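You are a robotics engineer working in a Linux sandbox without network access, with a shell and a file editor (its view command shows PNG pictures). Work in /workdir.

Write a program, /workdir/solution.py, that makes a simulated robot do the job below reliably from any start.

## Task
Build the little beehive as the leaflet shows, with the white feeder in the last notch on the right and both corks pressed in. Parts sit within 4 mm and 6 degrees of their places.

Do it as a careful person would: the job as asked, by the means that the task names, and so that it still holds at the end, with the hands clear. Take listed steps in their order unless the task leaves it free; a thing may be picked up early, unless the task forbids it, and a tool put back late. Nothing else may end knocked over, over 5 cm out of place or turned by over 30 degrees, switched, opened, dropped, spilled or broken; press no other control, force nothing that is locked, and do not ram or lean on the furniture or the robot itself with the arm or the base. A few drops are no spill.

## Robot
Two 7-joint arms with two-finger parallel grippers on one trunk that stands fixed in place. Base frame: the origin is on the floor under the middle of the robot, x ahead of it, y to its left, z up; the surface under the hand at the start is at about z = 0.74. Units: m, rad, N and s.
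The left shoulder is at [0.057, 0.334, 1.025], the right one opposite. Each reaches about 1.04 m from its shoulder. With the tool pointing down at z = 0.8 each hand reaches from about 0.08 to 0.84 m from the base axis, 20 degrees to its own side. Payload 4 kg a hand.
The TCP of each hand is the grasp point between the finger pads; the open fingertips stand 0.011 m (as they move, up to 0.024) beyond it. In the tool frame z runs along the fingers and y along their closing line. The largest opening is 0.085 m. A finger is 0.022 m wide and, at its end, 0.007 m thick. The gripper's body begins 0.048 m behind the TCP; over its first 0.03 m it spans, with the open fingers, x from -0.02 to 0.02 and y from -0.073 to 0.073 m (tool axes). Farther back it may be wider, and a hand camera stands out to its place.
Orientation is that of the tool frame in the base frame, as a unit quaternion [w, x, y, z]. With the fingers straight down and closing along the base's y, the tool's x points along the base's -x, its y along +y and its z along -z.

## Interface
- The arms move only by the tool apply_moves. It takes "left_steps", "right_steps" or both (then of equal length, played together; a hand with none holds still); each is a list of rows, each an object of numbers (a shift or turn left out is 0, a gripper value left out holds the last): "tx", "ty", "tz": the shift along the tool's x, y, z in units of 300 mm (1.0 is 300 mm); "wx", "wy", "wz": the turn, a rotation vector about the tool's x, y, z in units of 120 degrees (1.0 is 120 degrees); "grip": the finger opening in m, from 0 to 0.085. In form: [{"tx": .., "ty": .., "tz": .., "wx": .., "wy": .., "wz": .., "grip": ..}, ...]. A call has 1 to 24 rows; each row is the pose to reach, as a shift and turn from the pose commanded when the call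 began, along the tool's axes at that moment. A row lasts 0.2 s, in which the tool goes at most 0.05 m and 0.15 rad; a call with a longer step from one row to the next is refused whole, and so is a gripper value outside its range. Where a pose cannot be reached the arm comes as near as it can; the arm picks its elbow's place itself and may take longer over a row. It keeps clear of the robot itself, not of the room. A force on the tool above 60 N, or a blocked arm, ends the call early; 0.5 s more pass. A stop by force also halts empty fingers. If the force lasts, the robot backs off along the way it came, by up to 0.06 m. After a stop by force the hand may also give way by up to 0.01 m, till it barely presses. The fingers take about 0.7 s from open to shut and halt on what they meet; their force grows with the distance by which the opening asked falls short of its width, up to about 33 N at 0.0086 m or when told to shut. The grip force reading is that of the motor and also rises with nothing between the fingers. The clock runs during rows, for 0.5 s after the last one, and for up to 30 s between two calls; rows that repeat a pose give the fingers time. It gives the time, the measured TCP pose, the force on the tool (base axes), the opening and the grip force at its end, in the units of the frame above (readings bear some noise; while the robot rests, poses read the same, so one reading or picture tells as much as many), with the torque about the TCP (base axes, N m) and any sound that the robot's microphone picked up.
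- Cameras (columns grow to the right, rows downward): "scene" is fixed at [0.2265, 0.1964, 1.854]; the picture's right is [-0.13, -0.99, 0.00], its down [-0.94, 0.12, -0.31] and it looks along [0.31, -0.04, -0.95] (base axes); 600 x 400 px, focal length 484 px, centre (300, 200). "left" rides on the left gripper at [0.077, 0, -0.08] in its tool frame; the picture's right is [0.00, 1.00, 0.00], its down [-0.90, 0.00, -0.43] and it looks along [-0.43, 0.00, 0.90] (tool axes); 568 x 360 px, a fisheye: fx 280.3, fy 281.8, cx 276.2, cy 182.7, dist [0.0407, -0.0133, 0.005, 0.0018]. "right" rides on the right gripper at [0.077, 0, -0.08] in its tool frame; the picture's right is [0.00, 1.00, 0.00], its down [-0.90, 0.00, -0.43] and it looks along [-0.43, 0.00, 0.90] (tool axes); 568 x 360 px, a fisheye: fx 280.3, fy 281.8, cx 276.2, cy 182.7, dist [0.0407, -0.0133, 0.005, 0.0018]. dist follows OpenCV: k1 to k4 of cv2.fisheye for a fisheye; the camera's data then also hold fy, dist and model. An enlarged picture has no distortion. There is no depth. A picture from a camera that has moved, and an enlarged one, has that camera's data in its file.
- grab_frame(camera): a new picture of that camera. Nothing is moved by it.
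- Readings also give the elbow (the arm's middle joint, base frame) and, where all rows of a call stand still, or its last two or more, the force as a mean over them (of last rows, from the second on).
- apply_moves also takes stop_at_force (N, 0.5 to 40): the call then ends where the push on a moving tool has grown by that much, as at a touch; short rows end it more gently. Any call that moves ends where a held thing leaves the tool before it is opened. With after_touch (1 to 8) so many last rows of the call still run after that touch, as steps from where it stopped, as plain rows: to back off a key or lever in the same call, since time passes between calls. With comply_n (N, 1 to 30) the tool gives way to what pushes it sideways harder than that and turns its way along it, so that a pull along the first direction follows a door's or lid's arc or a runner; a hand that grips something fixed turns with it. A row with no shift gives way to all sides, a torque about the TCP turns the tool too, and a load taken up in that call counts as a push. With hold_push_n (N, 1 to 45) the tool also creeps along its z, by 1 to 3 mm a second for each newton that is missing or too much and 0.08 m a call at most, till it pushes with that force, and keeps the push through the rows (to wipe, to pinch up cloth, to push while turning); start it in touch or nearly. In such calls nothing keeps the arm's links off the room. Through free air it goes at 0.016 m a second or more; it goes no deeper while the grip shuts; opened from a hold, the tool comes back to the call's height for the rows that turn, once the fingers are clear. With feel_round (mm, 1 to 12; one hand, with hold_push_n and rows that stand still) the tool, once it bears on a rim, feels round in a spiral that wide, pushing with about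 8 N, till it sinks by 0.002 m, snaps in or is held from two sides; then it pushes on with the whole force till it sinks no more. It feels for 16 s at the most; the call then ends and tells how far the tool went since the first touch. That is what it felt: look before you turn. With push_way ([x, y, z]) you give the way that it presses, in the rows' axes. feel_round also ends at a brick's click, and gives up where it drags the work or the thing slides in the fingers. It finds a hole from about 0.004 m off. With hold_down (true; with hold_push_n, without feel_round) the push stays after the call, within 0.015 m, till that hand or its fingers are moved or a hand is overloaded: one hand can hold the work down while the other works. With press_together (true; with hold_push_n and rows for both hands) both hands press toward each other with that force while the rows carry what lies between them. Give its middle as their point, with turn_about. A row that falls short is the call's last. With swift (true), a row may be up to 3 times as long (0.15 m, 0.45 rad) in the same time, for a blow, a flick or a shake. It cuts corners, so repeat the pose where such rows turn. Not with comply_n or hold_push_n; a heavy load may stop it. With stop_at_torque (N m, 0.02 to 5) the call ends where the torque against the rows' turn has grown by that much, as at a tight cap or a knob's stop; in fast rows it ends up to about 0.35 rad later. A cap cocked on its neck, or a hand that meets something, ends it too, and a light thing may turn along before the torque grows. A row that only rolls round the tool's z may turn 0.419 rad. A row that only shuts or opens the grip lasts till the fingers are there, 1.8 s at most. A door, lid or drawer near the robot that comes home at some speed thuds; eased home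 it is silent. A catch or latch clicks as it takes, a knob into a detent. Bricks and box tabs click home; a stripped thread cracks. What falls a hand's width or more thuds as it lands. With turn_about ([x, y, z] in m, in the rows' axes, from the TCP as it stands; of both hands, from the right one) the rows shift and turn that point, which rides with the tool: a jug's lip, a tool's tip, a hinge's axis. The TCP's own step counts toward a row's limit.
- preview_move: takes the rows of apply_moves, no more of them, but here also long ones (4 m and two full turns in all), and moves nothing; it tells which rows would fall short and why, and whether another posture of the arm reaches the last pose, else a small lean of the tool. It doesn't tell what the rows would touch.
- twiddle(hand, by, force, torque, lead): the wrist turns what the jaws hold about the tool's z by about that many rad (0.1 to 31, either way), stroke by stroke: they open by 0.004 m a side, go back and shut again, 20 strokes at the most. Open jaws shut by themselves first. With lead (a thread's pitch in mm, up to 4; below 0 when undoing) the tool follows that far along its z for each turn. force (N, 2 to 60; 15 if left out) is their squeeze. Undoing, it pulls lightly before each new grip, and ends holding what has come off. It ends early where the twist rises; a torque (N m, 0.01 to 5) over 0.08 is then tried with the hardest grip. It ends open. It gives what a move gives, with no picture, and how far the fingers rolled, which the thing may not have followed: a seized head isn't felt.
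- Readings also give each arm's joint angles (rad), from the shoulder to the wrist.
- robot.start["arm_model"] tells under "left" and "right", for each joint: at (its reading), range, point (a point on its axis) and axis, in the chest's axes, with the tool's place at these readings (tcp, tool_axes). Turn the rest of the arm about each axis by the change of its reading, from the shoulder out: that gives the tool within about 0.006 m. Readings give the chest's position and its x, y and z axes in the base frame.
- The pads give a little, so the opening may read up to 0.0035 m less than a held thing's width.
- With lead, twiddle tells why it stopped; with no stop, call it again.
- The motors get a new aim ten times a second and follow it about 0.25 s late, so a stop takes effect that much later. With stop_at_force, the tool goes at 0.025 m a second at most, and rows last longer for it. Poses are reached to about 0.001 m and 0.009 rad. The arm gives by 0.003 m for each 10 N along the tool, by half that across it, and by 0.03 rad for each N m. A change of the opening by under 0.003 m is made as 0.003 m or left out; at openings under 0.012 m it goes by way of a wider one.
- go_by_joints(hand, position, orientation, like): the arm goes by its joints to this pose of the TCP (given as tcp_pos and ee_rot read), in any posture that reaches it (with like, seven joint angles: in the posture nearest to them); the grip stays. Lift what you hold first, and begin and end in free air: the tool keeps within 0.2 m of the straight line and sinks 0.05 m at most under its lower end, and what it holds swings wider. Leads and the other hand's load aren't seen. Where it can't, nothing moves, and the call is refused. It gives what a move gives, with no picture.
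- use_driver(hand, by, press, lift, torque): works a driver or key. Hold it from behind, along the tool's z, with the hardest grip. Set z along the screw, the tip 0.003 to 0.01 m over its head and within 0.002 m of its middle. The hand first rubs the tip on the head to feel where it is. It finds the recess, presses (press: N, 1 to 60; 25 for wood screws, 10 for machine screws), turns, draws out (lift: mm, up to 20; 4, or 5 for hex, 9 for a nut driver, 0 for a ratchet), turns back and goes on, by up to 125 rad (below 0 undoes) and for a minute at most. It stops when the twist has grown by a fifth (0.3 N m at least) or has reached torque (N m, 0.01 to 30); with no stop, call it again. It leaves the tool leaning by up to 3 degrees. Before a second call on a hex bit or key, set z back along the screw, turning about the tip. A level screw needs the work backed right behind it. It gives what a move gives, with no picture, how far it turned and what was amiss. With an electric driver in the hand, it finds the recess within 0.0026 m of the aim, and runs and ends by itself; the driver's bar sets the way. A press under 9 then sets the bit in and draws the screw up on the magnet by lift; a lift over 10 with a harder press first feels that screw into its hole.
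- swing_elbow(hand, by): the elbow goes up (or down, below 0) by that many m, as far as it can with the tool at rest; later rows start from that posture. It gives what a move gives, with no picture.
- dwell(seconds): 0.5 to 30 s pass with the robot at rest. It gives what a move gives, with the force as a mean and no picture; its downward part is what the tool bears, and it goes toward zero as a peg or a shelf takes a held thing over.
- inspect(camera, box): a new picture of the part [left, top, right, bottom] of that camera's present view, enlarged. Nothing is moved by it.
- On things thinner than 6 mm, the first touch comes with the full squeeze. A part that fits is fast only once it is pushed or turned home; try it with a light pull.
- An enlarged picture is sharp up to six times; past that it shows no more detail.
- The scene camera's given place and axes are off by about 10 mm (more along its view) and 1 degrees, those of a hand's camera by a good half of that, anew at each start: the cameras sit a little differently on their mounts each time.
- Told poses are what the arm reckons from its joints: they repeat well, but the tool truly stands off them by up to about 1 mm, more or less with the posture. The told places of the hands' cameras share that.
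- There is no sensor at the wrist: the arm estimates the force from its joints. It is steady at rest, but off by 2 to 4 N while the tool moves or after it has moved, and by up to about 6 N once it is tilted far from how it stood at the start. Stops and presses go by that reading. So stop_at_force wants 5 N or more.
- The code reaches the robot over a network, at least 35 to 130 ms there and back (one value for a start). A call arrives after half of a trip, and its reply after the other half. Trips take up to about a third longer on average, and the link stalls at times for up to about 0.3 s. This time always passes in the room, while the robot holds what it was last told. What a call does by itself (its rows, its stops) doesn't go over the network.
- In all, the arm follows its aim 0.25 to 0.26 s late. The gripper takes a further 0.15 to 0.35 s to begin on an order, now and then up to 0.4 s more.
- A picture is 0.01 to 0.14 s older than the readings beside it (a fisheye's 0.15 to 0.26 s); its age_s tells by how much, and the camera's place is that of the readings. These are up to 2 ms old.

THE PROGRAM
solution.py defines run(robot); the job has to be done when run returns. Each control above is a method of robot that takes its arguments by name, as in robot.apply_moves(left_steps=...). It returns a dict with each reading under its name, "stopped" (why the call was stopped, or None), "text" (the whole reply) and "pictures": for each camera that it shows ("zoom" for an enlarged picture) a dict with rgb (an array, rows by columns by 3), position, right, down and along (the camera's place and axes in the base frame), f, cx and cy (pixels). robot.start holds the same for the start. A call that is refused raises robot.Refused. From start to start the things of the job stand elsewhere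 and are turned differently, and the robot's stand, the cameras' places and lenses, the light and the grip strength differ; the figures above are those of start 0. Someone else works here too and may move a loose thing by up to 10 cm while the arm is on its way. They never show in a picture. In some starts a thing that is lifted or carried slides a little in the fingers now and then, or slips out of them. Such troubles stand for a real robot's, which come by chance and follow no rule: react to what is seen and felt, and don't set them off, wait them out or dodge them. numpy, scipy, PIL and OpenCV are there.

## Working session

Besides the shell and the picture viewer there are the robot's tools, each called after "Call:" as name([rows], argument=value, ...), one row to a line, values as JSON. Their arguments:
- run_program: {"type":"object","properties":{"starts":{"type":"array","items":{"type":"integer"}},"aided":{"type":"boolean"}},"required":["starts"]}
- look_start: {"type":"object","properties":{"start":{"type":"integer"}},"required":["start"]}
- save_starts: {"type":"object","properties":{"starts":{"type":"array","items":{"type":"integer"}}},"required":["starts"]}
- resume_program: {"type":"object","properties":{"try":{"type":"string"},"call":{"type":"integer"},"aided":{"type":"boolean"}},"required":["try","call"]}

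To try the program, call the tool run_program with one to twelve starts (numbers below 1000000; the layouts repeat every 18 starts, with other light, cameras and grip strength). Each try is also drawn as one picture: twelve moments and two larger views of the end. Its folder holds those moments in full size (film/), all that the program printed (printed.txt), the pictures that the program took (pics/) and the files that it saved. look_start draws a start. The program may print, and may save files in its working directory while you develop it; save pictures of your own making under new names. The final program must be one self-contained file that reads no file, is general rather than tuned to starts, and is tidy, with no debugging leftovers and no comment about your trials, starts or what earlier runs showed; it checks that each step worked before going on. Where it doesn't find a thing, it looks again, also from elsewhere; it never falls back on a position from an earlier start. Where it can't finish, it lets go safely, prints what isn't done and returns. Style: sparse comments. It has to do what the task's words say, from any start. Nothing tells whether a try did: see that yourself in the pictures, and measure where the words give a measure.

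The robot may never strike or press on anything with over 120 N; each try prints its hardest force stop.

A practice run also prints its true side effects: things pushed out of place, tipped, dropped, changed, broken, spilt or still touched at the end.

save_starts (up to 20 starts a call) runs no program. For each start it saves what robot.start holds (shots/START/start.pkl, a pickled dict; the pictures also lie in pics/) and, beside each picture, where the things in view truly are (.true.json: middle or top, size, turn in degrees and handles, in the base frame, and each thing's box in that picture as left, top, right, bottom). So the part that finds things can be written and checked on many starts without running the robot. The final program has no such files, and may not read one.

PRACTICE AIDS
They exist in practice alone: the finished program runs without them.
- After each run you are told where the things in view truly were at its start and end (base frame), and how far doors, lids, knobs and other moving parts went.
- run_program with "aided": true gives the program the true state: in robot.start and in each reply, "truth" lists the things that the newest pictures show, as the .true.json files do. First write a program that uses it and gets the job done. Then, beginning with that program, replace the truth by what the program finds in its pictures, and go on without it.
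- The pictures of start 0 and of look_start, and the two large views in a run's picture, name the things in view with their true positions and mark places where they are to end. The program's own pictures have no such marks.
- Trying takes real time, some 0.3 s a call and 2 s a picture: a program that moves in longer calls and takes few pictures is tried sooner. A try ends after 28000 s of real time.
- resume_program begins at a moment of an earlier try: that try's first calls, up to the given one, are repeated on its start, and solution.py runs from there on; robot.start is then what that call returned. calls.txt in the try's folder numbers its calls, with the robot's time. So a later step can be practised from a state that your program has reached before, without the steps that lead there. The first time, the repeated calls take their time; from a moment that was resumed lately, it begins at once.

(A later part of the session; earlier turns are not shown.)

View /workdir/v/m.png

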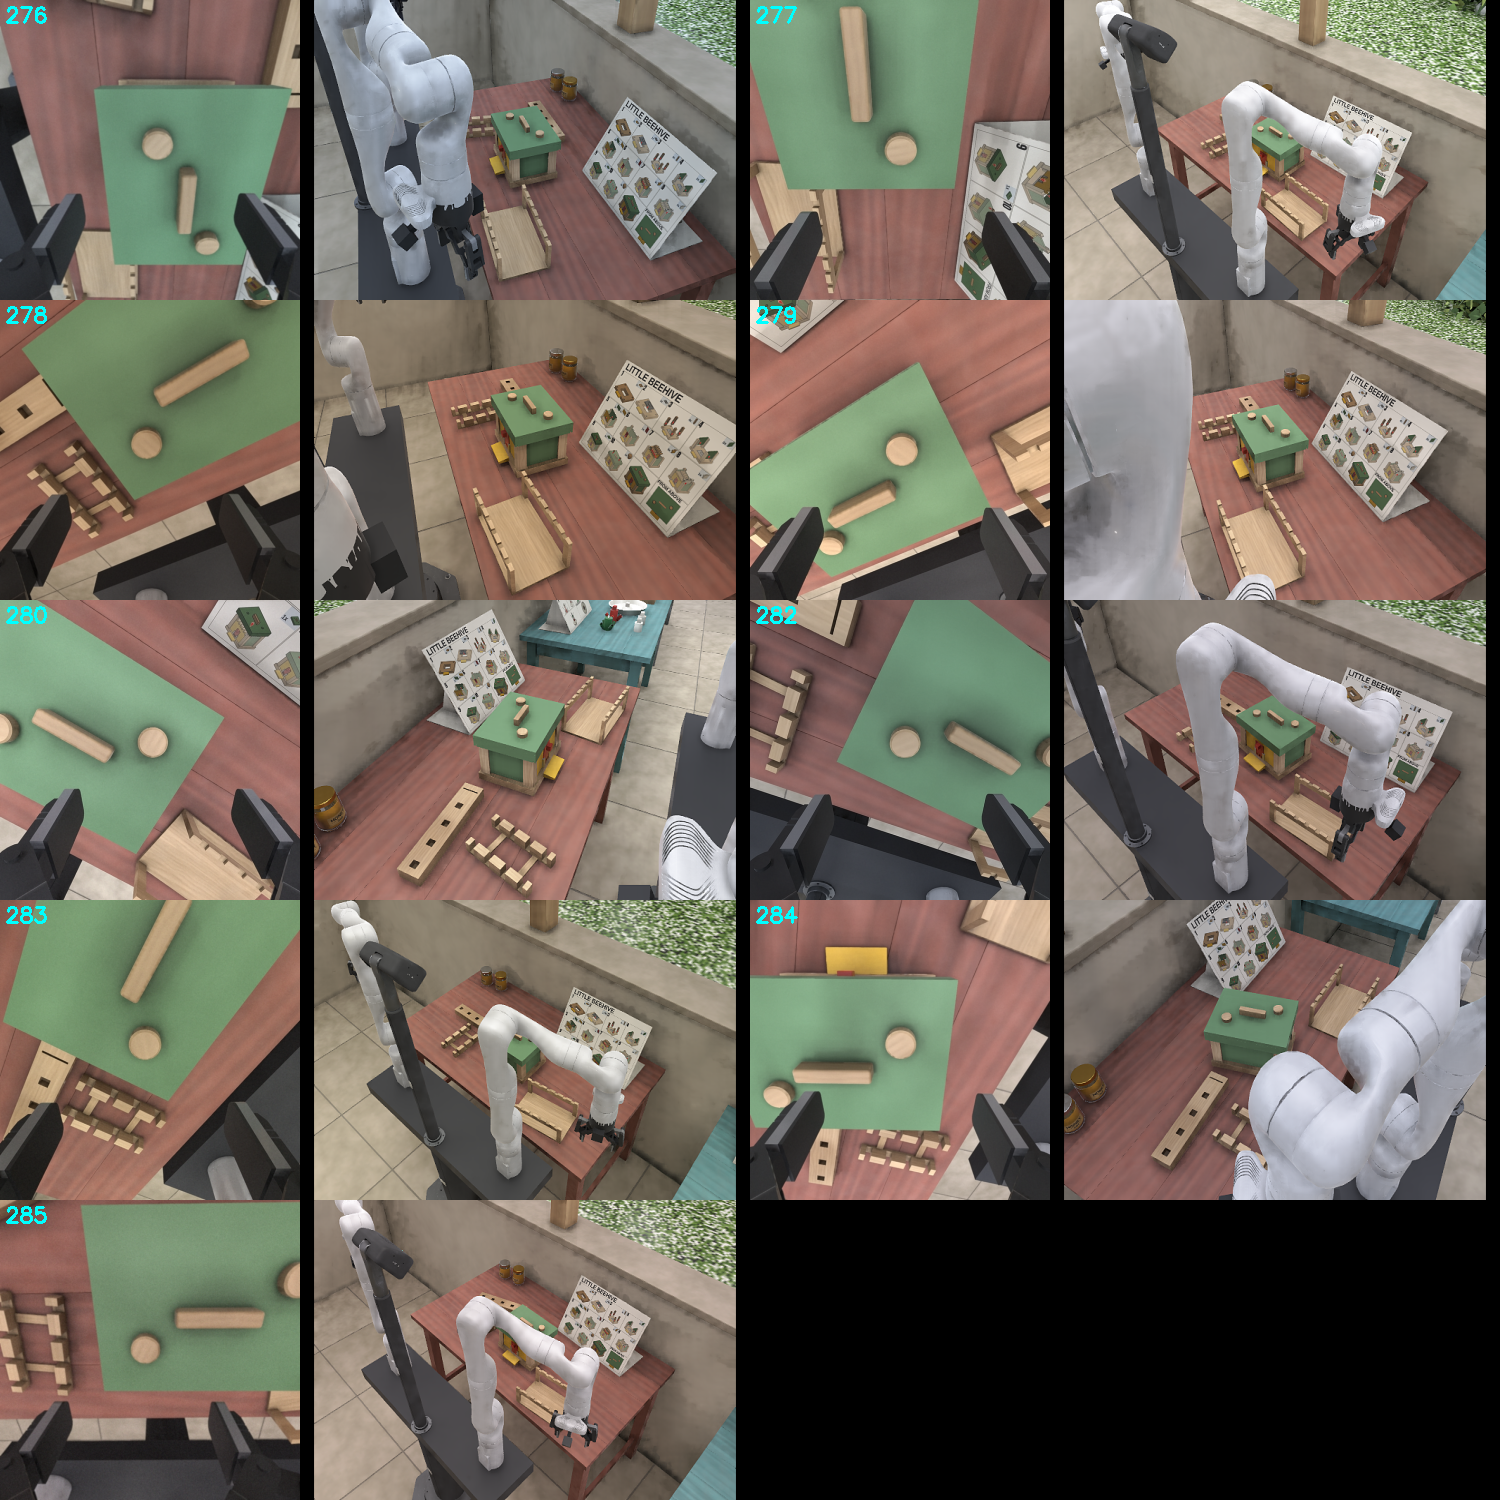

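```bash
cd /workdir && cat src/b2_kit.py src/g_plan.py
```

```text
CORNERS = ((1, 1), (-1, 1), (-1, -1), (1, -1))
NOTCHES = (-70, -42, -14, 14, 42, 70)
DECK, RIDGE = 26, 156
STRIP_SOCKETS, STRIP_SLOT = (-120, -58, 4, 66), 124


def kit():
    teeth = [(around(x, 6.8), 7, (90, 101)) for x in NOTCHES]
    sockets = [(around(97 * a, 8.35), around(68 * b, 8.35), (11, 27)) for a, b in CORNERS]
    grooves = [((-16, -8), (-3.5, 9.5), 200), ((-3.5, 9.5), (-16, -8), 200)]
    slots = [(99, around(y, 6.9), (6, 40)) for y in (-75, -25, 25, 75)]

    def hanger(colour, holes=()):
        ends = [((6 * a, 12 * a), (64 * b, 78 * b), 20) for a, b in CORNERS]
        return block(colour, 11, 77, (-9, 0), [*ends, *holes]) + block(colour, 5.9, 15.8, (0, 16.5))

    def disc(r, z):
        return [box for a in (0.3, PI / 4, PI / 2 - 0.3) for box in block(WOOD, r * np.cos(a), r * np.sin(a), z)]
    return {
        "floor": Shape(block(WOOD, 118, 89, (0, DECK), [(56, 36, (20.5, 27)), (46, 26.5, 30), *sockets])
                       + block(YELLOW, 46, (-125, -89), (10, 18))),
        "screen": Shape(block(WHITE, 54.9, 35, (0, 3.9)) + block(WHITE, 21.1, 5.5, (3.9, 16.8)), pitch=2),
        "post": Shape(block(WOOD, 15, 15, (0, 120), grooves) + block(WOOD, 8, 8, (-14, 0)), pitch=2),
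        "side": Shape(block(GREEN, 59.4, 6, (0, 100)), pitch=2),
        "back": Shape(block(GREEN, 88.4, 6, (0, 100), teeth)),
        "front": Shape(block(YELLOW, 88.4, 6, (0, 100), [*teeth, (16, 7, (4, 16))])
                       + block(YELLOW | WOOD | WHITE, 29, (-12, -6), (4, 33.5), [(18, 20, 40), (23.2, 10, 40)])),
        "gate": Shape(block(RED, 22.5, (-3, 0), (0, 68), [(around(x, 3.5), 9, (5.5, 14.4)) for x in (-11, 0, 11)])
                      + block(RED, 8.95, (-17.3, -3), (51.5, 67.5)), pitch=1.5),
        "frame": Shape(hanger(WOOD) + block(WOOD, 7.7, 50, (-80, -9), [(9, 44, (-74, 0))])
                       + block(YELLOW, 2, 44, (-74, -9))),
        "feeder": Shape(hanger(WHITE, [(6.8, (20 * s, 43 * s), 30) for s in (1, -1)]) + block(WHITE, 10.5, 50, (-80, -9))),
        "roof": Shape(block(GREEN, 122, 93, (0, 34), [(114, 85, 24)]) + block(WOOD, 40, 8, (34, 54.5)),
                      rings=[(70 * s, 34 * s, 34, 10.3) for s in (1, -1)]),
        "cork": Shape(disc(8.6, (0, 2)) + disc(9.6, (2, 9.3)) + disc(14.8, (9.3, 20)) + disc(12.7, (20, 21.8)), pitch=2,
                      rings=[(0, 0, 0, 8.8), (0, 0, 9.4, 15), (0, 0, 20.1, 15), (0, 0, 21.9, 13.1)], faint_above=21,
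                      drums=[(4, 9.8), (7, 10), (11, 15), (14.7, 15), (18.4, 15)]),
        "strip": Shape(block(WOOD, 145, 30, (0, 30), [*((around(x, 8.7), 8.7, (15, 31)) for x in STRIP_SOCKETS),
                                                      (around(STRIP_SLOT, 2.1), 23.2, (5, 31))])),
        "rack": Shape(block(WOOD, 55, 96, (0, 30), [(35, 99, 40), *slots]) + block(WOOD, 35, 58, (0, 6), [(40, 42, 9)])),
        "stand": Shape(block(WOOD, 125, 76, (0, 90), [(130, 66, (10, 99))])),
    }


SHAPES = kit()


def fingertip(opening):
    """How far the fingertips stand beyond the TCP."""
    return np.sqrt(0.05715 ** 2 - (opening / 2 - 0.005) ** 2) - 0.0322


@lru_cache(None)
def hand_shape(opening_mm, camera):
    half, tip = opening_mm / 2, fingertip(opening_mm * MM) / MM
    boxes = block(OTHER, 20, 43, (-100, -47)) + block(OTHER, 38, 38, (-300, -100))
    if camera:
        boxes += (block(OTHER, (-56, 96), 16, (-120, -80), [((-34, 60), 20, (-100, 0))])
                  + block(OTHER, (38, 80), 45, (-165, -132)) + block(OTHER, 50, 50, (-360, -250)))
    for s in (1, -1):
        boxes += (block(OTHER, 11, (s * half, s * (half + 7)), (tip - 38, tip - 2))
                  + block(OTHER, 9, (s * half, s * (half + 7)), (tip - 2, tip))
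                  + block(OTHER, 7.5, (s * (half + 7), s * (half + 13)), (tip - 38, tip - 6))
                  + block(OTHER, 18, (s * half, s * (half + 16)), (-50, tip - 38))
                  + block(OTHER, 15, (s * (half + 16), s * (half + 34)), (tip - 56, tip - 41))
                  + block(OTHER, 15, (s * (half + 16), s * (0.66 * half + 47)), (tip - 72, tip - 56))
                  + block(OTHER, 15, (s * 40, s * (0.27 * half + 62)), (-95, tip - 72)))
    shape = Shape(boxes, pitch=0)
    skin, slack = [], []
    for lo, hi in zip(shape.lo, shape.hi):
        pitch, extra = (0.006, 0) if hi[2] > -0.01 else (0.011, 0.002) if hi[2] > -0.09 else (0.02, 0.008)
        grid = np.stack(np.meshgrid(*[np.linspace(l, h, int((h - l) / pitch) + 2) for l, h in zip(lo, hi)]), -1)
        skin.append(grid[((grid == lo) | (grid == hi)).any(-1)])
        slack += [extra] * len(skin[-1])
    shape.skin, shape.slack = np.vstack(skin), np.array(slack)
    return shape


def hand_at(T, opening, camera=True):
    return Body("hand", T, hand_shape(round(opening / MM), camera))


# ---------------------------------------------------------------- choosing grasps and places

HOVER, ROUGH, AWKWARD = 0.09, 4, 11
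DEPTHS = {"floor": 0, "screen": 6, "post": 14, "side": 120, "back": 120, "front": 120, "gate": 33.5, "frame": 100, "feeder": 100,
          "roof": 24, "cork": 8}
SLOTS = {"screen": ("floor", 2, [at(0, 0, 20)]),
         "post": ("floor", 1, [at(97 * a, 68 * b, DECK, k * PI / 2) for k, (a, b) in enumerate(CORNERS)]),
         "side": ("floor", 2, [at(x, 0, DECK, PI / 2) for x in (100, -100)]),
         "back": ("floor", 2, [at(0, 71, DECK)]),
         "front": ("floor", 1, [at(0, -71, DECK)]),
         "gate": ("front", 1, [at(0, -6.4, 0)]),
         "frame": ("floor", 2, [at(x, 0, DECK + 99.5) for x in NOTCHES[:-1]]),
         "feeder": ("floor", 2, [at(NOTCHES[-1], 0, DECK + 99.5)]),
         "roof": ("floor", 2, [at(0, 0, 122)]),
         "cork": ("roof", 4, [at(70 * s, 34 * s, 26) for s in (1, -1)])}
BERTHS = [*(("strip", "post", at(x, 0, 30) @ pose(R=R), 14) for x in STRIP_SOCKETS for R in spins(4)),
          *(("strip", "gate", at(STRIP_SLOT, 0, 5, a) @ at(0, 1.55), 25) for a in (PI / 2, -PI / 2)),
          *(("rack", "gate", at(x, y, 7, a) @ at(0, 4.6) @ turn(EX * 0.26), 24)
            for x in (45, -45) for y in (-75, -25, 25, 75) for a in (0, PI)),
          *((holder, kind, T @ pose(R=R), 24 if kind in WALLS else 90)
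            for holder, kind, T in HOLDS if kind in WALLS + HANGERS for R in spins(2))]

Hold = namedtuple("Hold", "cost opening joints")
Job = namedtuple("Job", "cost arm grasp part place take leave")


class Grasp:
    """A tool pose in a part's frame; a rough grasp sits on edges and only serves to move the part over the table."""

    def __init__(self, T, width, cost):
        self.T, self.width, self.cost, self.rough = T, width, cost, cost >= ROUGH
        self.edge_on = abs(T[1, 1]) > 0.9
        self.from_behind = not self.edge_on and apply(T, LENS)[1] > -0.02


def pinches(point, across, width, depth, tilts, cost=0.0, base=None):
    """Grasps that close across a point, reaching depth beyond it, or down to just short of a base plane through it."""
    found = []
    for tilt, sign in itertools.product(tilts, (1, -1)):
        y, z = sign * across, rot(across * np.radians(tilt)) @ -EZ
        tip = np.array(point) + depth * z
        if base is not None:
            tip += (2 + 10.5 * norm(np.cross(z, base)) - depth * z @ base) * base
        found.append(Grasp(pose(tip * MM - fingertip(width * MM) * z, np.c_[np.cross(y, z), y, z]), width * MM, cost))
    return found


@lru_cache(None)
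def grasps(kind):
    steep, aslant = (-30, -15, 0, 15, 30), [s * a for a in (40, 50, 60, 75, 90, 105, 120, 135) for s in (1, -1)]
    if kind == "post":
        found = [g for across, side in ((EX, EY), (EY, EX)) for g in pinches(98 * EZ + 2 * side, across, 30, 14, steep)
                 + pinches(95 * EZ, across, 30, 4, aslant, 0.3) + pinches(55 * EZ, across, 30, 4, aslant, 0.5)]
        for twist in np.radians((12, 25, 65, 78, 102, 115, 155, 168)):
            found += pinches(58 * EZ, rot(EZ * twist)[0], 40, 0, (-115, -90, -65, 65, 90, 115), ROUGH)
    elif kind == "gate":
        found = (pinches((0, -3.1, 59), EX, 17.8, 8, range(10, 130, 10), 0, -EY)
                 + [g for y, z, tilt in ((-6.5, 59, 5), (-3.5, 62, 0), (-5, 62, -5), (-7, 62, -10))
                    for g in pinches((0, y, z), EX, 17.8, 8, [tilt], 0.5, -EY)])
        for grasp in found:
            grasp.cost += 0.7 * grasp.from_behind
        found += (pinches((0, -1.5, 56), EX, 45, 5, range(-130, 50, 10), 0.5)
                  + pinches((0, -1.5, 26), EX, 45, 4.5, (-74,), 1.5)
                  + pinches((0, -8.8, 59), EY, 17.6, 7, (*steep, *aslant), 0.3)
                  + [g for s in (1, -1) for g in pinches((14 * s, -1.5, 37), EY, 3.1, 6, s * np.arange(50, 130, 10), 1)])
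    elif kind == "cork":
        found = [g for R in spins(6, PI) for g in pinches(9 * EZ, R[0], 30, 7, (*steep, -45, 45), 0, EZ)]
        found += pinches(21.8 * EZ, EX, 30, 7, (-125, -135, -145), 0.5, -EZ)
        found += pinches(15.5 * EZ, EX, 30, 5, aslant[1::2], 0.5)
    elif kind in WALLS:
        found = [g for z, depth, cost in ((78, 14, 0), (60, 14, 0.3), (85, 10, 0.5))
                 for g in pinches(z * EZ, EY, 12, depth, steep, cost)]
        for s in (1, -1):
            end = s * (SHAPES[kind].half[0] / MM - 18)
            found += (pinches((-15 * s, 0, 90), EY, 12, 8, (40 * s, 45 * s))
                      + pinches((end, 0, 78), EY, 12, 10, s * np.array([0, 20, 40, 55, 70]), 1.5))
        for x in () if kind == "side" else (-28, 0, 28):
            found += [g for s in (1, -1) for g in pinches((x, 6 * s, 100), EX, 14.4, 5.5, (-35 * s, -45 * s), 2)]
    elif kind == "floor":
        found = pinches((0, 57.75, 14), EY, 62.5, 9, steep)
        found += [g for s in (1, -1) for g in pinches((82 * s, 0, 14), EX, 72, 9, steep, 0.5)]
    elif kind in HANGERS:
        found = (pinches(0.5 * EZ, EX, 11.8, 9, steep, 0, EZ) + pinches(0.5 * EZ, EX, 11.8, 9, (-60, -45, 45, 60), 1.5, EZ)
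                 + pinches(0.5 * EZ, EY, 31.6, 3, (*steep, -70, -60, -45, 45, 60, 70), 2, EZ))
        for s in (1, -1):
            found += (pinches((0, 55 * s, -4.5), EX, 22, 8, s * np.array([-25, -45, -65]), 2.5)
                      + pinches((0, 42 * s, -4.5), EX, 22, 5, s * np.array([0, -30]), 2.5))
    else:
        height, width = (34.5, 16) if kind == "roof" else (3.9, 11)
        found = pinches(height * EZ, EY, width, 9, steep, 0, EZ)
    part = Body(kind, np.eye(4))
    hands = [hand_at(grasp.T, grasp.width + 8 * MM) for grasp in found]
    return [grasp for grasp, hand in zip(found, hands) if min(room(hand, [part]), room(part, [hand])) > MM]


class Place:
    """Where a part is set down, in its host's frame, and the offsets (mm) at which it pauses on the way in."""

    def __init__(self, host, local, depth, stops=None, lean=np.zeros(3), fall=0):
        self.host, self.local, self.lean, self.fall = host, at(z=fall) @ local, lean, fall
        self.stops = np.array(stops or [(0, 0, depth + more) for more in (30, 9, 3)]) * MM - fall * MM * EZ

    def aim(self, offset=(0, 0, 0)):
        T = self.host.T @ pose(offset) @ self.local
        return pose(T[:3, 3], rot(self.lean * max(0, 1 + (offset[2] - self.stops[0, 2]) / 0.06)) @ T[:3, :3])

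    def rest(self, kind):
        """The part's pose once it is let go: the gate leans over in the rack's wide slots."""
        return self.aim() @ (at(0, 2.3) @ turn(EX * 0.18) if (kind, self.host.kind) == ("gate", "rack") else at(z=-self.fall))


def empty_slots(kind, hive):
    """For each slot of a kind that is still empty, the ways in which a part may sit in it."""
    holder, turns, poses = SLOTS[kind]
    slots = []
    for host, T in itertools.product([b for b in hive if b.kind == holder], poses):
        stops, falls = None, [0]
        if kind == "gate":
            # A hand that reaches over the wall has to let the gate slide the last bit.
            stops, falls = [(0, -18, 65), (0, -4, 46), (0, 1.2, 37)], [0, 16]
        elif kind in HANGERS:
            inward = -2 * round(T[0, 3] / 0.1)
            stops = [(inward, 0, 125), (inward, 0, 38), (inward / 2, 0, 22), (0, 0, 13)]
        # Over a far slot, a flat part leans toward the robot, or the wrist would be out of reach.
        along, point = (host.T @ T)[:3, :2] @ [kind in WALLS, kind in HANGERS], (host.T @ T)[:3, 3] * [1, 1, 0]
        lean = along * (along @ np.cross(unit(point), EZ)) * np.interp(norm(point), (0.66, 0.72), (0, 0.07))
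        if kind == "gate":
            lean = 0.12 * host.T[:3, 0]
        if all(gap(host.T @ T, b.T)[0] > 0.012 for b in hive if b.kind == kind):
            slots.append([Place(host, T @ pose(R=R), DEPTHS[kind], stops, lean, fall) for R in spins(turns) for fall in falls])
    return slots


def seats_near(part, hive):
    slots = empty_slots(part.kind, hive) if part.kind in SLOTS else []
    return [place.rest(part.kind) for slot in slots for place in slot if sits(part, place.rest(part.kind), 4)][:1]


def stations(bench, part, things):
    """Places among the things where a part can be set down to be taken anew."""
    places, others = [], [bench.clutter, *things]
    for (holder, kind, T, depth), host in itertools.product(BERTHS, things):
        if (holder, kind) == (host.kind, part.kind) and room(part.put(host.T @ T), [b for b in things if b is not host]) > 0.012:
            places.append(Place(host, T, depth))
    if part.kind in WALLS + HANGERS:
        return places
    rests = resting(part.shape, [R @ stable(part) for R in spins(8)])
    taken = np.full((1, 3), 9.0)
    spots = [(spot, clearance(spot[None], np.zeros(1), others, 0.15)) for spot in bench.spots]
    for count, liking in ((5, 0), (7, 6)):
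        for spot, free in sorted(spots, key=lambda s: norm(s[0][:2] - [0.45, part.middle[1]]) - liking * s[1]):
            if len(taken) <= count and free > 0.04 and np.linalg.norm(taken - spot, axis=1).min() > 0.08:
                poses = [T for T in (shifted(T, spot * [1, 1, 0]) for T in rests) if room(part.put(T), others) > 0.02]
                places += [Place(TABLE_TOP, inv(TABLE_TOP.T) @ T, 2) for T in poses]
                taken = np.vstack([taken, spot]) if poses else taken
    return places


def stable(part):
    """The nearest way in which the part can rest on the bare table; a cork on its head goes onto its side."""
    R = part.T[:3, :3]
    sides = {"post": [EX, -EX, EY, -EY], "cork": [EY] * int(R[2, 2] < 0.3)}.get(part.kind, [])
    ups = np.array([rest[2, :3] for rest in usual_rests(part.kind, part.shape)] + sides)
    up = R @ ups[np.argmax(ups @ R[2])]
    return rot(unit(np.cross(up, EZ)) * np.arccos(min(up[2], 1))) @ R


def holds(bench, kind, T, rise, things, among=None, top=None):
    """How each arm and grasp can reach a part at a pose and lift it."""
    found, rooms = {}, {}
    obstacles, robot_parts = [TABLE_TOP, bench.clutter, *things], lru_cache(None)(bench.robot_parts)
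    for arm, grasp in itertools.product(bench.arms, grasps(kind)) if among is None else among:
        tool = T @ grasp.T
        if tool[2, 2] > -0.3:
            continue
        way = [tool, backed(tool, HOVER), shifted(tool, rise * EZ) if top is None else top @ grasp.T]
        joints = list(itertools.takewhile(lambda q: q is not None, map(arm.solve, way)))
        if len(joints) < 3 or np.ptp(joints, axis=0).max() > 0.9 or np.abs(joints)[:, 5].min() < 0.25:
            continue
        if grasp not in rooms:
            rooms[grasp] = finger_room(way, grasp.width, obstacles)
        margin, opening = rooms[grasp]
        if margin > 0.4 * MM and all(room(hand_at(P, OPEN), robot_parts(arm)) > 0.022 for P in way):
            spare = min((joints - arm.limits[:, 0]).min(), (arm.limits[:, 1] - joints).min(), np.min(joints, 0)[3] - 0.24)
            cost = grasp.cost + 2 * (1 + tool[2, 2]) + 0.006 / (margin + MM) + 0.06 / spare
            found[arm, grasp] = Hold(cost, opening, joints[0])
    return found


def finger_room(way, width, obstacles):
    """The hand's least clearance on its way in and out, and the opening that leaves the most."""
    tool, hover, lifted = way
    most = min(room(hand_at(T, width), obstacles, 0.012) for T in (tool, between(tool, lifted, 0.5), lifted))
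    best = (0, 0)
    if most > 0 and room(hand_at(hover, OPEN), obstacles) > 0.01:
        for spare in (0.024, 0.016, 0.01, 0.007, 0.004):
            if spare / 2 > best[0] < most:
                hands = [hand_at(backed(tool, far), width + spare) for far in (0, 0.02, 0.05)]
                best = max(best, (min(room(hand, obstacles, min(most, spare / 2)) for hand in hands), width + spare))
    return best


def least_cost(found):
    return min((hold.cost for hold in found.values()), default=99)


def cheapest(jobs):
    return min(filter(None, jobs), key=lambda job: job.cost, default=None)


def pair_up(part, takes, place, leaves):
    return [Job(take.cost + leaves[key].cost + 0.05 * norm(take.joints - leaves[key].joints), *key, part, place,
                take.opening, leaves[key].opening) for key, take in takes.items() if key in leaves]


def lift_of(part):
    """How far a part has to rise to come clear of what it stands in."""
    return 0.045 if part.kind in WALLS and part.bottom < TABLE + 0.015 else DEPTHS[part.kind] * MM + 0.02


def reach(bench, kind, place, things, among=None):
    found = holds(bench, kind, place.aim(), 0, things, among, place.aim(place.stops[0]))
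    # To a camera behind the gate, the front wall hides its rails.
    blind = 9 * (place.host.kind == "front")
    return {(arm, grasp): hold._replace(cost=hold.cost + blind * grasp.from_behind + 0.1 * place.fall)
            for (arm, grasp), hold in found.items() if place.host is TABLE_TOP or not grasp.rough}


def plan(bench, parts, slots):
    """The next carry toward filling one of the slots."""
    astray = [part for part in parts if any(gap(part.T, slot[0].aim())[0] < 0.02 for slot in slots)]
    kind, parts = parts[0].kind, astray or parts
    for part in parts:
        if kind == "cork" and part.T[2, 2] < -0.9:
            alike = [part.T @ pose(R=R) for R in spins(12)]
            part.T = max(alike, key=lambda T: len(holds(bench, kind, T, 0, bench.without(part))))
    takes = {part: holds(bench, kind, part.T, lift_of(part), bench.without(part)) for part in parts}
    staying = bench.without(*(parts if len(parts) == 1 else astray))
    leaves = {place: reach(bench, kind, place, staying) for slot in slots for place in slot}
    jobs = [[cheapest(job for place in slot for job in pair_up(part, takes[part], place, leaves[place])) for slot in slots]
            for part in parts]
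    costs = np.array([[job.cost if job else 99 for job in row] for row in jobs])
    direct = cheapest(jobs[i][j] for i, j in zip(*linear_sum_assignment(costs)))
    if direct and direct.cost < AWKWARD:
        return direct
    return cheapest([direct, *(detour(bench, part, takes[part], leaves.values(), bench.without(part)) for part in parts)])


def detour(bench, part, takes, leaves, later):
    """A carry to a station from which the part can go on; later are the things that will stand around by then."""
    def remaining(places):
        found = {place: holds(bench, part.kind, place.rest(part.kind), lift_of(part), later, onward) for place in places}
        return {place: min(hold.cost + onward[key] for key, hold in found[place].items()) for place in places if found[place]}
    if not takes:
        return None
    now, onward, best = bench.without(part), {}, None
    first, further = ([p for p in stations(bench, part, things) if apart(p.rest(part.kind), part.T, 0.01, 0.3)]
                      for things in (now, later))
    for key, hold in itertools.chain(*(found.items() for found in leaves)):
        onward[key] = min(hold.cost, onward.get(key, np.inf))
    for fair in (AWKWARD + 2, 99, 99):
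        for place, cost in remaining(first).items():
            jobs = pair_up(part, takes, place, reach(bench, part.kind, place, now, takes))
            best = cheapest([best, *(job._replace(cost=job.cost + cost) for job in jobs)])
        if best and best.cost < fair:
            break
        costs, onward = remaining(further), {}
        for place in sorted(costs, key=costs.get)[:14]:
            for key, hold in reach(bench, part.kind, place, later).items():
                onward[key] = min(hold.cost + costs[place], onward.get(key, np.inf))
    return best
```

```bash
cd /workdir && cat src/e_arm.py src/z_dev.py src/z_drop.py dev.py
```

```text
# ---------------------------------------------------------------- the arms

ZOOM = [101, 75, 451, 275]
LENS = np.array([0.077, 0, -0.08])
TOUCH = 7.0
BYWAYS = ((0, 0, 0), (0, -0.3, 0.15), (0.35, -0.1, 0), (0, 0, -0.35), (0, -0.5, 0.2), (-0.35, -0.1, 0), (0.6, -0.2, -0.2))


class Trouble(Exception):
    """A step did not work as planned."""


class Blocked(Trouble):
    """The arm has no way to a pose."""


class Lost(Trouble):
    """A part is not where it was thought to be."""


class Slipped(Lost):
    """A part has left the fingers."""


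def clearance(points, slack, bodies, far=0.06):
    """The least distance from the points, each less its slack, to the bodies."""
    middle = points.mean(0)
    spread = np.linalg.norm(points - middle, axis=1).max() + slack.max()
    for body in bodies:
        if norm(body.middle - middle) < spread + body.shape.radius + far:
            local = apply(inv(body.T), points)
            near = (np.abs(local - body.shape.middle) < body.shape.half + max(far, 0) + slack[:, None]).all(1)
            if near.any():
                far = min(far, (body.shape.distance(local[near]) - slack[near]).min())
    return far


def room(body, bodies, far=0.06):
    return clearance(apply(body.T, body.shape.skin), body.shape.slack, bodies, far)


def backed(T, far):
    return shifted(T, -far * T[:3, 2])


def between(A, B, share):
    return pose(A[:3, 3] + share * (B[:3, 3] - A[:3, 3]), A[:3, :3] @ rot(share * rotvec(inv(A) @ B)))


def limb(a, b):
    return Body("arm", along_line(a, b), Shape(block(OTHER, 52, 52, (-50, norm(b - a) / MM + 50)), pitch=0))


class Arm:
    def __init__(self, robot, readings, name):
        self.robot, self.readings, self.name = robot, readings, name
        self.side, self.camera = 1 if name == "left" else -1, Camera()
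        model = readings["arm_model"][name]
        chest = pose(readings["chest position"], np.array(readings["chest axes"]).T)
        self.limits, self.zero = np.array(model["range"]), np.array(model["at"])
        self.points = apply(chest, np.array(model["point"]))
        self.axes = unit(np.array(model["axis"]) @ chest[:3, :3].T)
        self.tool = chest @ pose(model["tcp"], rot(rotvec(np.array(model["tool_axes"]).T)))
        self.upright, points, axes = self.forward(np.zeros(7))
        self.signs = np.sign(axes.sum(1))
        self.shoulder = np.r_[points[0, :2], points[1, 2]]
        self.offset = self.upright[1, 3] - self.shoulder[1]
        self.lengths = np.diff([points[1, 2], points[3, 2], points[5, 2], self.upright[2, 3]])
        self.column = limb(self.shoulder - 0.3 * EZ, self.shoulder)
        self.commanded, self.heard = self.pose, ""

    @property
    def pose(self):
        w, *xyz = self.readings[f"{self.name}_ee_rot"]
        return pose(self.readings[f"{self.name}_tcp_pos"], Rotation.from_quat([*xyz, w]).as_matrix())

    @property
    def joints(self):
        return np.array(self.readings[f"{self.name}_joint angles"])

    @property
    def opening(self):
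        return self.readings[f"{self.name}_opening"]

    @property
    def force(self):
        return np.array(self.readings[f"{self.name}_contact_force"])

    def forward(self, q):
        T, points, axes = np.eye(4), [], []
        for point, axis, angle in zip(self.points, self.axes, q - self.zero):
            points.append(apply(T, point))
            axes.append(T[:3, :3] @ axis)
            R = rot(axis * angle)
            T = T @ pose(point - R @ point, R)
        return T @ self.tool, np.array(points), np.array(axes)

    def solve(self, T, joints=7):
        """The joint angles for a tool pose with the elbow up, or None if one of the first so many is out of range."""
        upper, fore, hand = self.lengths
        x, y, z = T[:3, 3] - hand * T[:3, 2] - self.shoulder
        out = np.sqrt(max(x * x + y * y - self.offset ** 2, 0))
        bend = np.arccos(np.clip((out * out + z * z - upper ** 2 - fore ** 2) / (2 * upper * fore), -1, 1))
        if out < 0.1 or not 0.3 < bend < self.limits[3, 1] - 0.06:
            return None
        heading = np.arctan2(y, x) - np.arctan2(self.offset, out)
        lean = np.arctan2(out, z) - np.arctan2(fore * np.sin(bend), upper + fore * np.cos(bend))
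        M = rot(-EY * (lean + bend)) @ rot(-EZ * heading) @ T[:3, :3] @ self.upright[:3, :3].T
        sign = -1 if M[0, 2] < -0.7 * abs(M[1, 2]) else 1
        q = self.signs * [heading, lean, 0, bend, np.arctan2(sign * M[1, 2], sign * M[0, 2]),
                          sign * np.arccos(np.clip(M[2, 2], -1, 1)), np.arctan2(sign * M[2, 1], -sign * M[2, 0])]
        return q if ((q > self.limits[:, 0] + 0.06) & (q < self.limits[:, 1] - 0.06))[:joints].all() else None

    def facing(self, point, tilt):
        """The tool's axes with the fingers down, leaning away from the shoulder toward a point."""
        return rot(EZ * np.arctan2(*(point - self.shoulder)[1::-1])) @ rot(EX * PI) @ rot(EY * tilt)

    def bodies(self, q):
        T, points, _ = self.forward(q)
        return [limb(points[1], points[3]), limb(points[3], points[5]), hand_at(T, 0.085)]

    @property
    def rest(self):
        return np.array([1.25 * self.side * self.signs[0], 0, 0, 1.7, 0, 1.44, np.clip(self.joints[6], -1.6, 1.6)])

    def call(self, control, goal=None, **arguments):
        try:
            reply = getattr(self.robot, control)(**arguments)
        except self.robot.Refused as refusal:
            raise Blocked(f"{control} was refused") from refusal
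        self.readings.update(reply)
        self.heard = str(reply.get("heard", ""))
        trace(self, control, arguments, reply)  # DEV
        if goal is not None:
            # The measured pose scatters round the commanded one, from which the next rows count.
            reached = not reply["stopped"] and not apart(goal, self.pose, 0.002 + 0.0005 * max(norm(self.force), 2), 0.03)
            self.commanded = between(goal, self.pose, 0.3 * (norm(self.force) < 6) if reached else 1)
        if "left the tool" in (reply.get("stopped") or ""):
            raise Slipped("a part slipped out")
        return reply

    def move(self, *poses, pace=0.045, **options):
        """Goes straight from pose to pose; tells whether nothing stopped it."""
        way = [self.commanded]
        for T in poses:
            start, (far, angle) = way[-1], gap(way[-1], T)
            if far > 0.6:
                raise Trouble("too far for a straight move")
            count = int(max(far / pace, angle / 0.13)) + 1
            way += [between(start, T, (k + 1) / count) for k in range(count)]
        for leg in (way[k:k + 24] for k in range(1, len(way), 24)):
            rows = [dict(zip(("tx", "ty", "tz", "wx", "wy", "wz"), np.r_[D[:3, 3] / 0.3, rotvec(D) * 1.5 / PI].tolist()))
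                    for D in inv(self.commanded) @ leg]
            if self.call("apply_moves", leg[-1], **{f"{self.name}_steps": rows}, **options)["stopped"]:
                return False
        return True

    def feel(self, *poses, pace=0.005, force=TOUCH):
        return self.move(*poses, pace=pace, stop_at_force=force)

    def grip(self, opening):
        self.call("apply_moves", **{f"{self.name}_steps": [{"grip": float(np.clip(opening, 0, 0.085))}]})

    def swing(self, goal):
        start = self.joints
        legs = int(np.max(np.abs(goal - start) / [1.0, 1.2, 1.2, 1.5, 1.3, 1.3, 7])) + 1
        for k in range(legs):
            way = [start + (goal - start) * (k + share) / legs for share in np.linspace(0.1, 1, 10)]
            T = self.forward(way[-1])[0]
            *xyz, w = Rotation.from_matrix(T[:3, :3]).as_quat().tolist()
            try:
                free = not self.call("go_by_joints", T, hand=self.name, position=T[:3, 3].tolist(),
                                     orientation=[w, *xyz], like=way[-1].tolist())["stopped"]
            except Blocked:
                note("REFUSED", way[-1])  # DEV
                free = self.move(*(self.forward(q)[0] for q in way))
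            if not free:
                raise Trouble("the arm was stopped on its way")

    def travel(self, goal, obstacles, load=None):
        """Goes up, over and down to a pose; load is the held body, posed in the tool's frame."""
        carried = [b for b in (hand_at(np.eye(4), self.opening), load) if b]

        def free(T):
            return min(room(b.put(T @ b.T), obstacles) for b in carried)

        def height(T):
            return max(0.025, min(b.put(T @ b.T).bottom for b in carried) - TABLE - 0.11)

        def exits(T, q, joints):
            inward, least = unit((self.shoulder - T[:3, 3]) * [1, 1, 0]), min(free(T) - 0.004, 0.015)
            found, low = [(0, T, q)], self.solve(T, 0)
            for rise in (0.035, 0.07, 0.11, 0.16, 0.22):
                for pull, lean in ((0, 0), (0.03, 0), (0, 0.12), (0.06, 0), (0, 0.25), (0.1, 0), (0.06, 0.25), (0.15, 0)):
                    up = nudged(T, np.r_[rise * EZ + pull * inward, lean * np.cross(EZ, inward)], T[:3, 3])
                    high = self.solve(up, joints)
                    if high is not None and all(free(between(T, up, s)) > least for s in (0.2, 0.4, 0.7, 1)):
                        step = high[:4] - (q if low is None else low)[:4]
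                        near = q + np.r_[step, 0, -(step[1] + step[3] + lean) * np.cos(q[4]), 0]
                        found.append((rise + pull + 0.3 * lean, up, high if joints == 7 else near))
                        break
            return found

        def swept(way, bar):
            least = 1
            for a, b in zip(way, way[1:]):
                for q in np.linspace(a, b, int(np.abs((b - a) * [20, 20, 10, 12, 8, 10, 4]).max()) + 2):
                    T = self.forward(q)[0]
                    least = min(least, height(T), free(T), q[3] - 0.2)
                    if least <= bar:
                        return least
            return least
        start, end, best = self.pose, self.solve(goal), (0.012, None, None)
        if end is None:
            raise Blocked("out of reach")
        far, angle = gap(start, goal)
        if far < 0.15 and angle < 0.5 and np.abs(end - self.joints).max() < 1:
            if all(free(between(start, goal, s)) > 0.015 for s in np.linspace(0.1, 0.9, 7)):
                best = (1, start, [])
        routes = [] if best[0] == 1 else itertools.product(exits(start, self.joints, 4), exits(goal, end, 7))
        routes = sorted(routes, key=lambda route: route[0][0] + route[1][0])
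        for (heading, lean, bend), ((_, up, a), (_, _, b)) in itertools.product(BYWAYS, routes):
            aside = np.array([heading * self.side * self.signs[0], lean, 0, bend, 0, 0, 0])
            if best[0] > (0.025 if aside.any() else 0.05):
                break
            way = [a + share * (b - a) + aside for share in (0.15, 0.85) if aside.any()] + [b]
            best = max(best, (swept([a, *way], best[0]), up, way), key=lambda option: option[0])
        _, up, way = best
        if way is None:
            raise Blocked("no free way for the arm")
        if gap(start, up)[0] > MM and not self.move(up):
            raise Trouble("the arm was stopped on its way")
        for q in way:
            self.swing(q)
        if apart(self.pose, goal, 0.003, 0.02) and not self.move(goal):
            raise Trouble("the arm was stopped on its way")

    def look(self, blinds=()):
        time.sleep(0.3)
        picture = self.call("inspect", camera=self.name, box=ZOOM)["pictures"]["zoom"]
        return View(picture, self.camera, [hand_at(self.pose, self.opening, False), *blinds])


import pickle as _pk
np.set_printoptions(precision=3, suppress=True, linewidth=220, legacy="1.25")
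_LOG = open("log.txt", "w"); _KEEP = open("keep.pkl", "wb"); _N = {"pic": 0, "call": 0, "t": time.time()}
def note(*a): print(*a, file=_LOG, flush=True)
def keep(*a): _pk.dump((_N["pic"] - 1, *a), _KEEP); _KEEP.flush()
def trace(arm, control, arguments, reply):
    _N["call"] += 1
    if control == "inspect":
        _N["pic"] += 1
        keep("view", arm.name, arm.pose, arm.opening, reply.get("truth"))
        note(f"   #{_N['call']} pic {_N['pic'] - 1}")
        return
    odd = [f"{k}={str(v)[:90]}" for k, v in reply.items() if "reach" in k]
    if reply.get("heard"): note("SOUND", repr(reply["heard"]))
    rows = arguments.get(arm.name + "_steps", [{}])
    what = "jgo" if control == "go_by_joints" else f"grip {rows[0]['grip']:.3f}" if "grip" in rows[0] else "move" + "".join(f" {k[:9]}={v}" for k, v in arguments.items() if "steps" not in k and "way" not in k)
    note(f"   #{_N['call']} {reply['clock']:.0f}s/{time.time() - _N['t']:.0f} {arm.name[0]} {what}", (arm.pose[:3, 3] * 1000).round(1), "F", arm.force, "o", arm.opening,
         *(["q", arm.joints.round(2)] if what == "jgo" else []), *(["STOP", reply["stopped"][:60]] if reply["stopped"] else []), *odd)
def shown(A, B): return ((A[:3, 3] - B[:3, 3]) * 1000).round(1), np.degrees(rotvec(A @ inv(B))).round(1)
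_run = run
def run(robot):
    try: _run(robot)
    except Exception:
        import traceback; note("CRASH", traceback.format_exc()); raise
_P = {"screen": .5, "post": .2, "side": .4, "back": .12, "front": .12, "gate": .3, "frame": .35, "feeder": .5, "roof": .4, "cork": .5, "floor": 0}
_D = {"u": None, "rng": None, "last": False}
_bring, _swing, _assemble = Carry.bring, Arm.swing, assemble
def _bring2(c, place):
    rng = _D["rng"] = _D["rng"] or np.random.default_rng(int(c.bench.hive[0].T[0, 3] * 1e7))
    _D["u"] = rng.random() if rng.random() < _P[c.part.kind] and not _D["last"] else None
    try: _bring(c, place)
    finally: _D["u"] = None
    if place.host in c.bench.hive: _D["last"] = False
def _swing2(a, goal):
    if _D["u"] is None: return _swing(a, goal)
    _swing(a, a.joints + _D["u"] * (goal - a.joints)); _D["last"] = True
    note("TROUBLE DROP", round(_D["u"], 2)); a.grip(0.06); raise Slipped("dropped")
def assemble(bench):
    while True:
        try: return _assemble(bench)
        except Trouble as t:
            kind, slots = next((k, s) for k in SLOTS for s in [tick_off(bench, k)] if s)
            note("TROUBLE GIVEUP", kind, t)
            if kind in ("post", "back", "front", "roof", "cork"): raise
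            for b in sorted(bench.loose(kind), key=lambda b: b.T[2, 2])[:len(bench.loose(kind)) >= len(slots)]: b.kind = "junk"
            ghost = Body(kind, slots[0][0].aim(), Shape(block(OTHER, 2, 2, 2))); bench.things.append(ghost); bench.hive.append(ghost)
Carry.bring, Arm.swing = _bring2, _swing2
import pickle,glob,sys,json,os
os.environ['OMP_NUM_THREADS']=os.environ['OPENBLAS_NUM_THREADS']='1'
VERB=True
def note(*a):
    if VERB: print(*a)
def keep(*a): pass
def trace(*a): pass
for _n in['a_base','b_shapes','b2_kit','c_fit','d_find','e_arm','f_bench','g_plan','h_build']:
    if os.path.exists(f'src/{_n}.py'): exec(compile(open(f'src/{_n}.py').read(),f'src/{_n}.py','exec'))
cv2.setNumThreads(1)
_m=open('meas.py').read(); exec(_m[_m.index('def bundle'):_m.index('def rests')])
np.set_printoptions(precision=2,suppress=True,linewidth=200,legacy='1.25')
def load(run):
    L=pickle.load(open(glob.glob(f'runs/{run}/log.pkl')[0],'rb')); cams={h:Camera() for h in HANDS}
    L=[l for l in L if l['h']!='scene']
    for h in cams:
        if any(l['h']==h for l in L): cams[h].balance([l['pic']['rgb'] for l in L if l['h']==h])
    return L,[View(l['pic'],cams[l['h']],[hand_at(pose(*l['pose']),l['st'][l['h']+'_opening'],False)]) for l in L],cams
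class Run:
    def __init__(s,name):
        s.dir=sorted(glob.glob(f'runs/*{name}'))[-1]; s.K=[]; f=open(s.dir+'/keep.pkl','rb')
        while True:
            try: s.K.append(pickle.load(f))
            except EOFError: break
        s.cams={h:Camera() for h in HANDS}; s.meta=[k for k in s.K if k[1]=='view']
        for k in s.K:
            if k[1]=='camera': s.cams[k[2]].mount,s.cams[k[2]].cast=k[3:5]
        s.files=sorted(glob.glob(s.dir+'/pics/*_zoom.png'),key=lambda f:int(os.path.basename(f).split('_')[0]))
    def view(s,i):
        p=json.load(open(s.files[i][:-3]+'json')); p['rgb']=cv2.imread(s.files[i])[:,:,::-1].copy(); m=s.meta[i]
        v=View(p,s.cams[m[2]],[hand_at(m[3],m[4],False)]); v.tool=m[3]; return v
def dataset(l):
    if l in(1,4,6,12,14,17):
        L,V,cams=load(f'007_start{l}'); M=pickle.load(open('mounts.pkl','rb'))
        for h in cams: cams[h].mount=M[l][h]
        return V
    r=Run(f'011_start{108+l}'); return [r.view(i) for i in range(21)]
def drawb(v,bodies):
    im=v.rgb.copy()
    for b in bodies:
        P=apply(b.T,b.shape.edge)
        for u in v.project(P[v.sees(P,bodies)]): cv2.circle(im,tuple((u*16).round().astype(int)),10,(0,0,255),-1,cv2.LINE_AA,4)
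    return im
def truth(s):
    T={}
    for c in['scene','left','right']:
        for t in json.load(open(f'shots/{s%18}/pics/000_{c}.true.json'))['things']: T[(t['name'],tuple(t['centre']))]=t
    return list(T.values())
NAMES={'hive floor':'floor','floor screen':'screen','corner post':'post','hive side':'side','hive back':'back','hive front':'front','entrance gate':'gate','comb frame':'frame'}
PAL=np.array([[120,60,60],[230,200,150],[0,160,0],[255,220,0],[255,0,0],[255,255,255],[0,0,0],[0,200,255],[255,0,255]],np.uint8)
def topview(bodies,n=0.33,spots=()):
    im=np.full((int(1000*n),int(1400*n),3),255,np.uint8)
    P=lambda p:np.c_[(0.75-p[:,1]),(1.1-p[:,0])]*1000*n
    for p in P(np.array(spots).reshape(-1,3)): im[int(p[1])%im.shape[0],int(p[0])%im.shape[1]]=0
    boxes=[(c[:,2].max(),c,col,b.kind) for b in bodies for c,col in zip(apply(b.T,b.shape.corners),b.shape.colours)]
    for z,c,col,k in sorted(boxes,key=lambda x:x[0]):
        g=int(220-(z-TABLE)*500); rgb={WOOD:(220,180,120),GREEN:(0,140,0),YELLOW:(240,200,0),RED:(255,0,0),WHITE:(170,220,255)}.get(col,(g,g,g))
        if k in('post','cork'): rgb=(130,60,0)
        cv2.fillConvexPoly(im,cv2.convexHull(P(c).round().astype(np.int32)),rgb)
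    return im
def scene(s):
    K,cl,spots=pickle.load(open(f'v/known{s}.pkl','rb'))
    return [Body(k,T) for k,T in K],Body('clutter',pose(EZ*TABLE),Shape(cl,pitch=0)),spots
import types
def bench_at(run,pic=1e9):
    r=Run(run); s=int(r.dir.split('start')[-1]); b=Bench(types.SimpleNamespace(start=pickle.load(open(f'shots/{s%18}/start.pkl','rb'))))
    b.things=[Body(k,T) for k,T in [k for k in r.K if k[1]=='scene' and k[0]<=pic][-1][2]]
    g=[k for k in r.K if k[1]=='ground'][-1]; b.clutter=Body('clutter',pose(EZ*TABLE),Shape(g[2],pitch=0)); b.spots=g[3]
    b.hive=b.loose('floor')
    for kind in SLOTS:
        if any(x.kind==SLOTS[kind][0] for x in b.hive): b.hive+=[p for sl in empty_slots(kind,b.hive) for p in b.loose(kind) if gap(p.T,sl[0].aim())[0]<0.004]
    return r,b
def wrap(a): return (a + np.pi) % (2 * np.pi) - np.pi
def zoom(v,b,size=190,others=()):
    c=v.project(b.middle+b.T[:3,2]*0.0); k=568/size; M=np.array([[k,0,284-k*c[0]],[0,k,284-k*c[1]]]); im=cv2.warpAffine(v.rgb,M,(568,568),flags=cv2.INTER_CUBIC)
    P=apply(b.T,b.shape.edge)
    for u in v.project(P[v.sees(P,[b,*others])]): cv2.circle(im,tuple(((M@np.r_[u,1])*16).round().astype(int)),16,(0,0,255),-1,cv2.LINE_AA,4)
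    return im
def shown(A, B): return ((A[:3, 3] - B[:3, 3]) * 1000).round(1), np.degrees(rotvec(A @ inv(B))).round(1)
```

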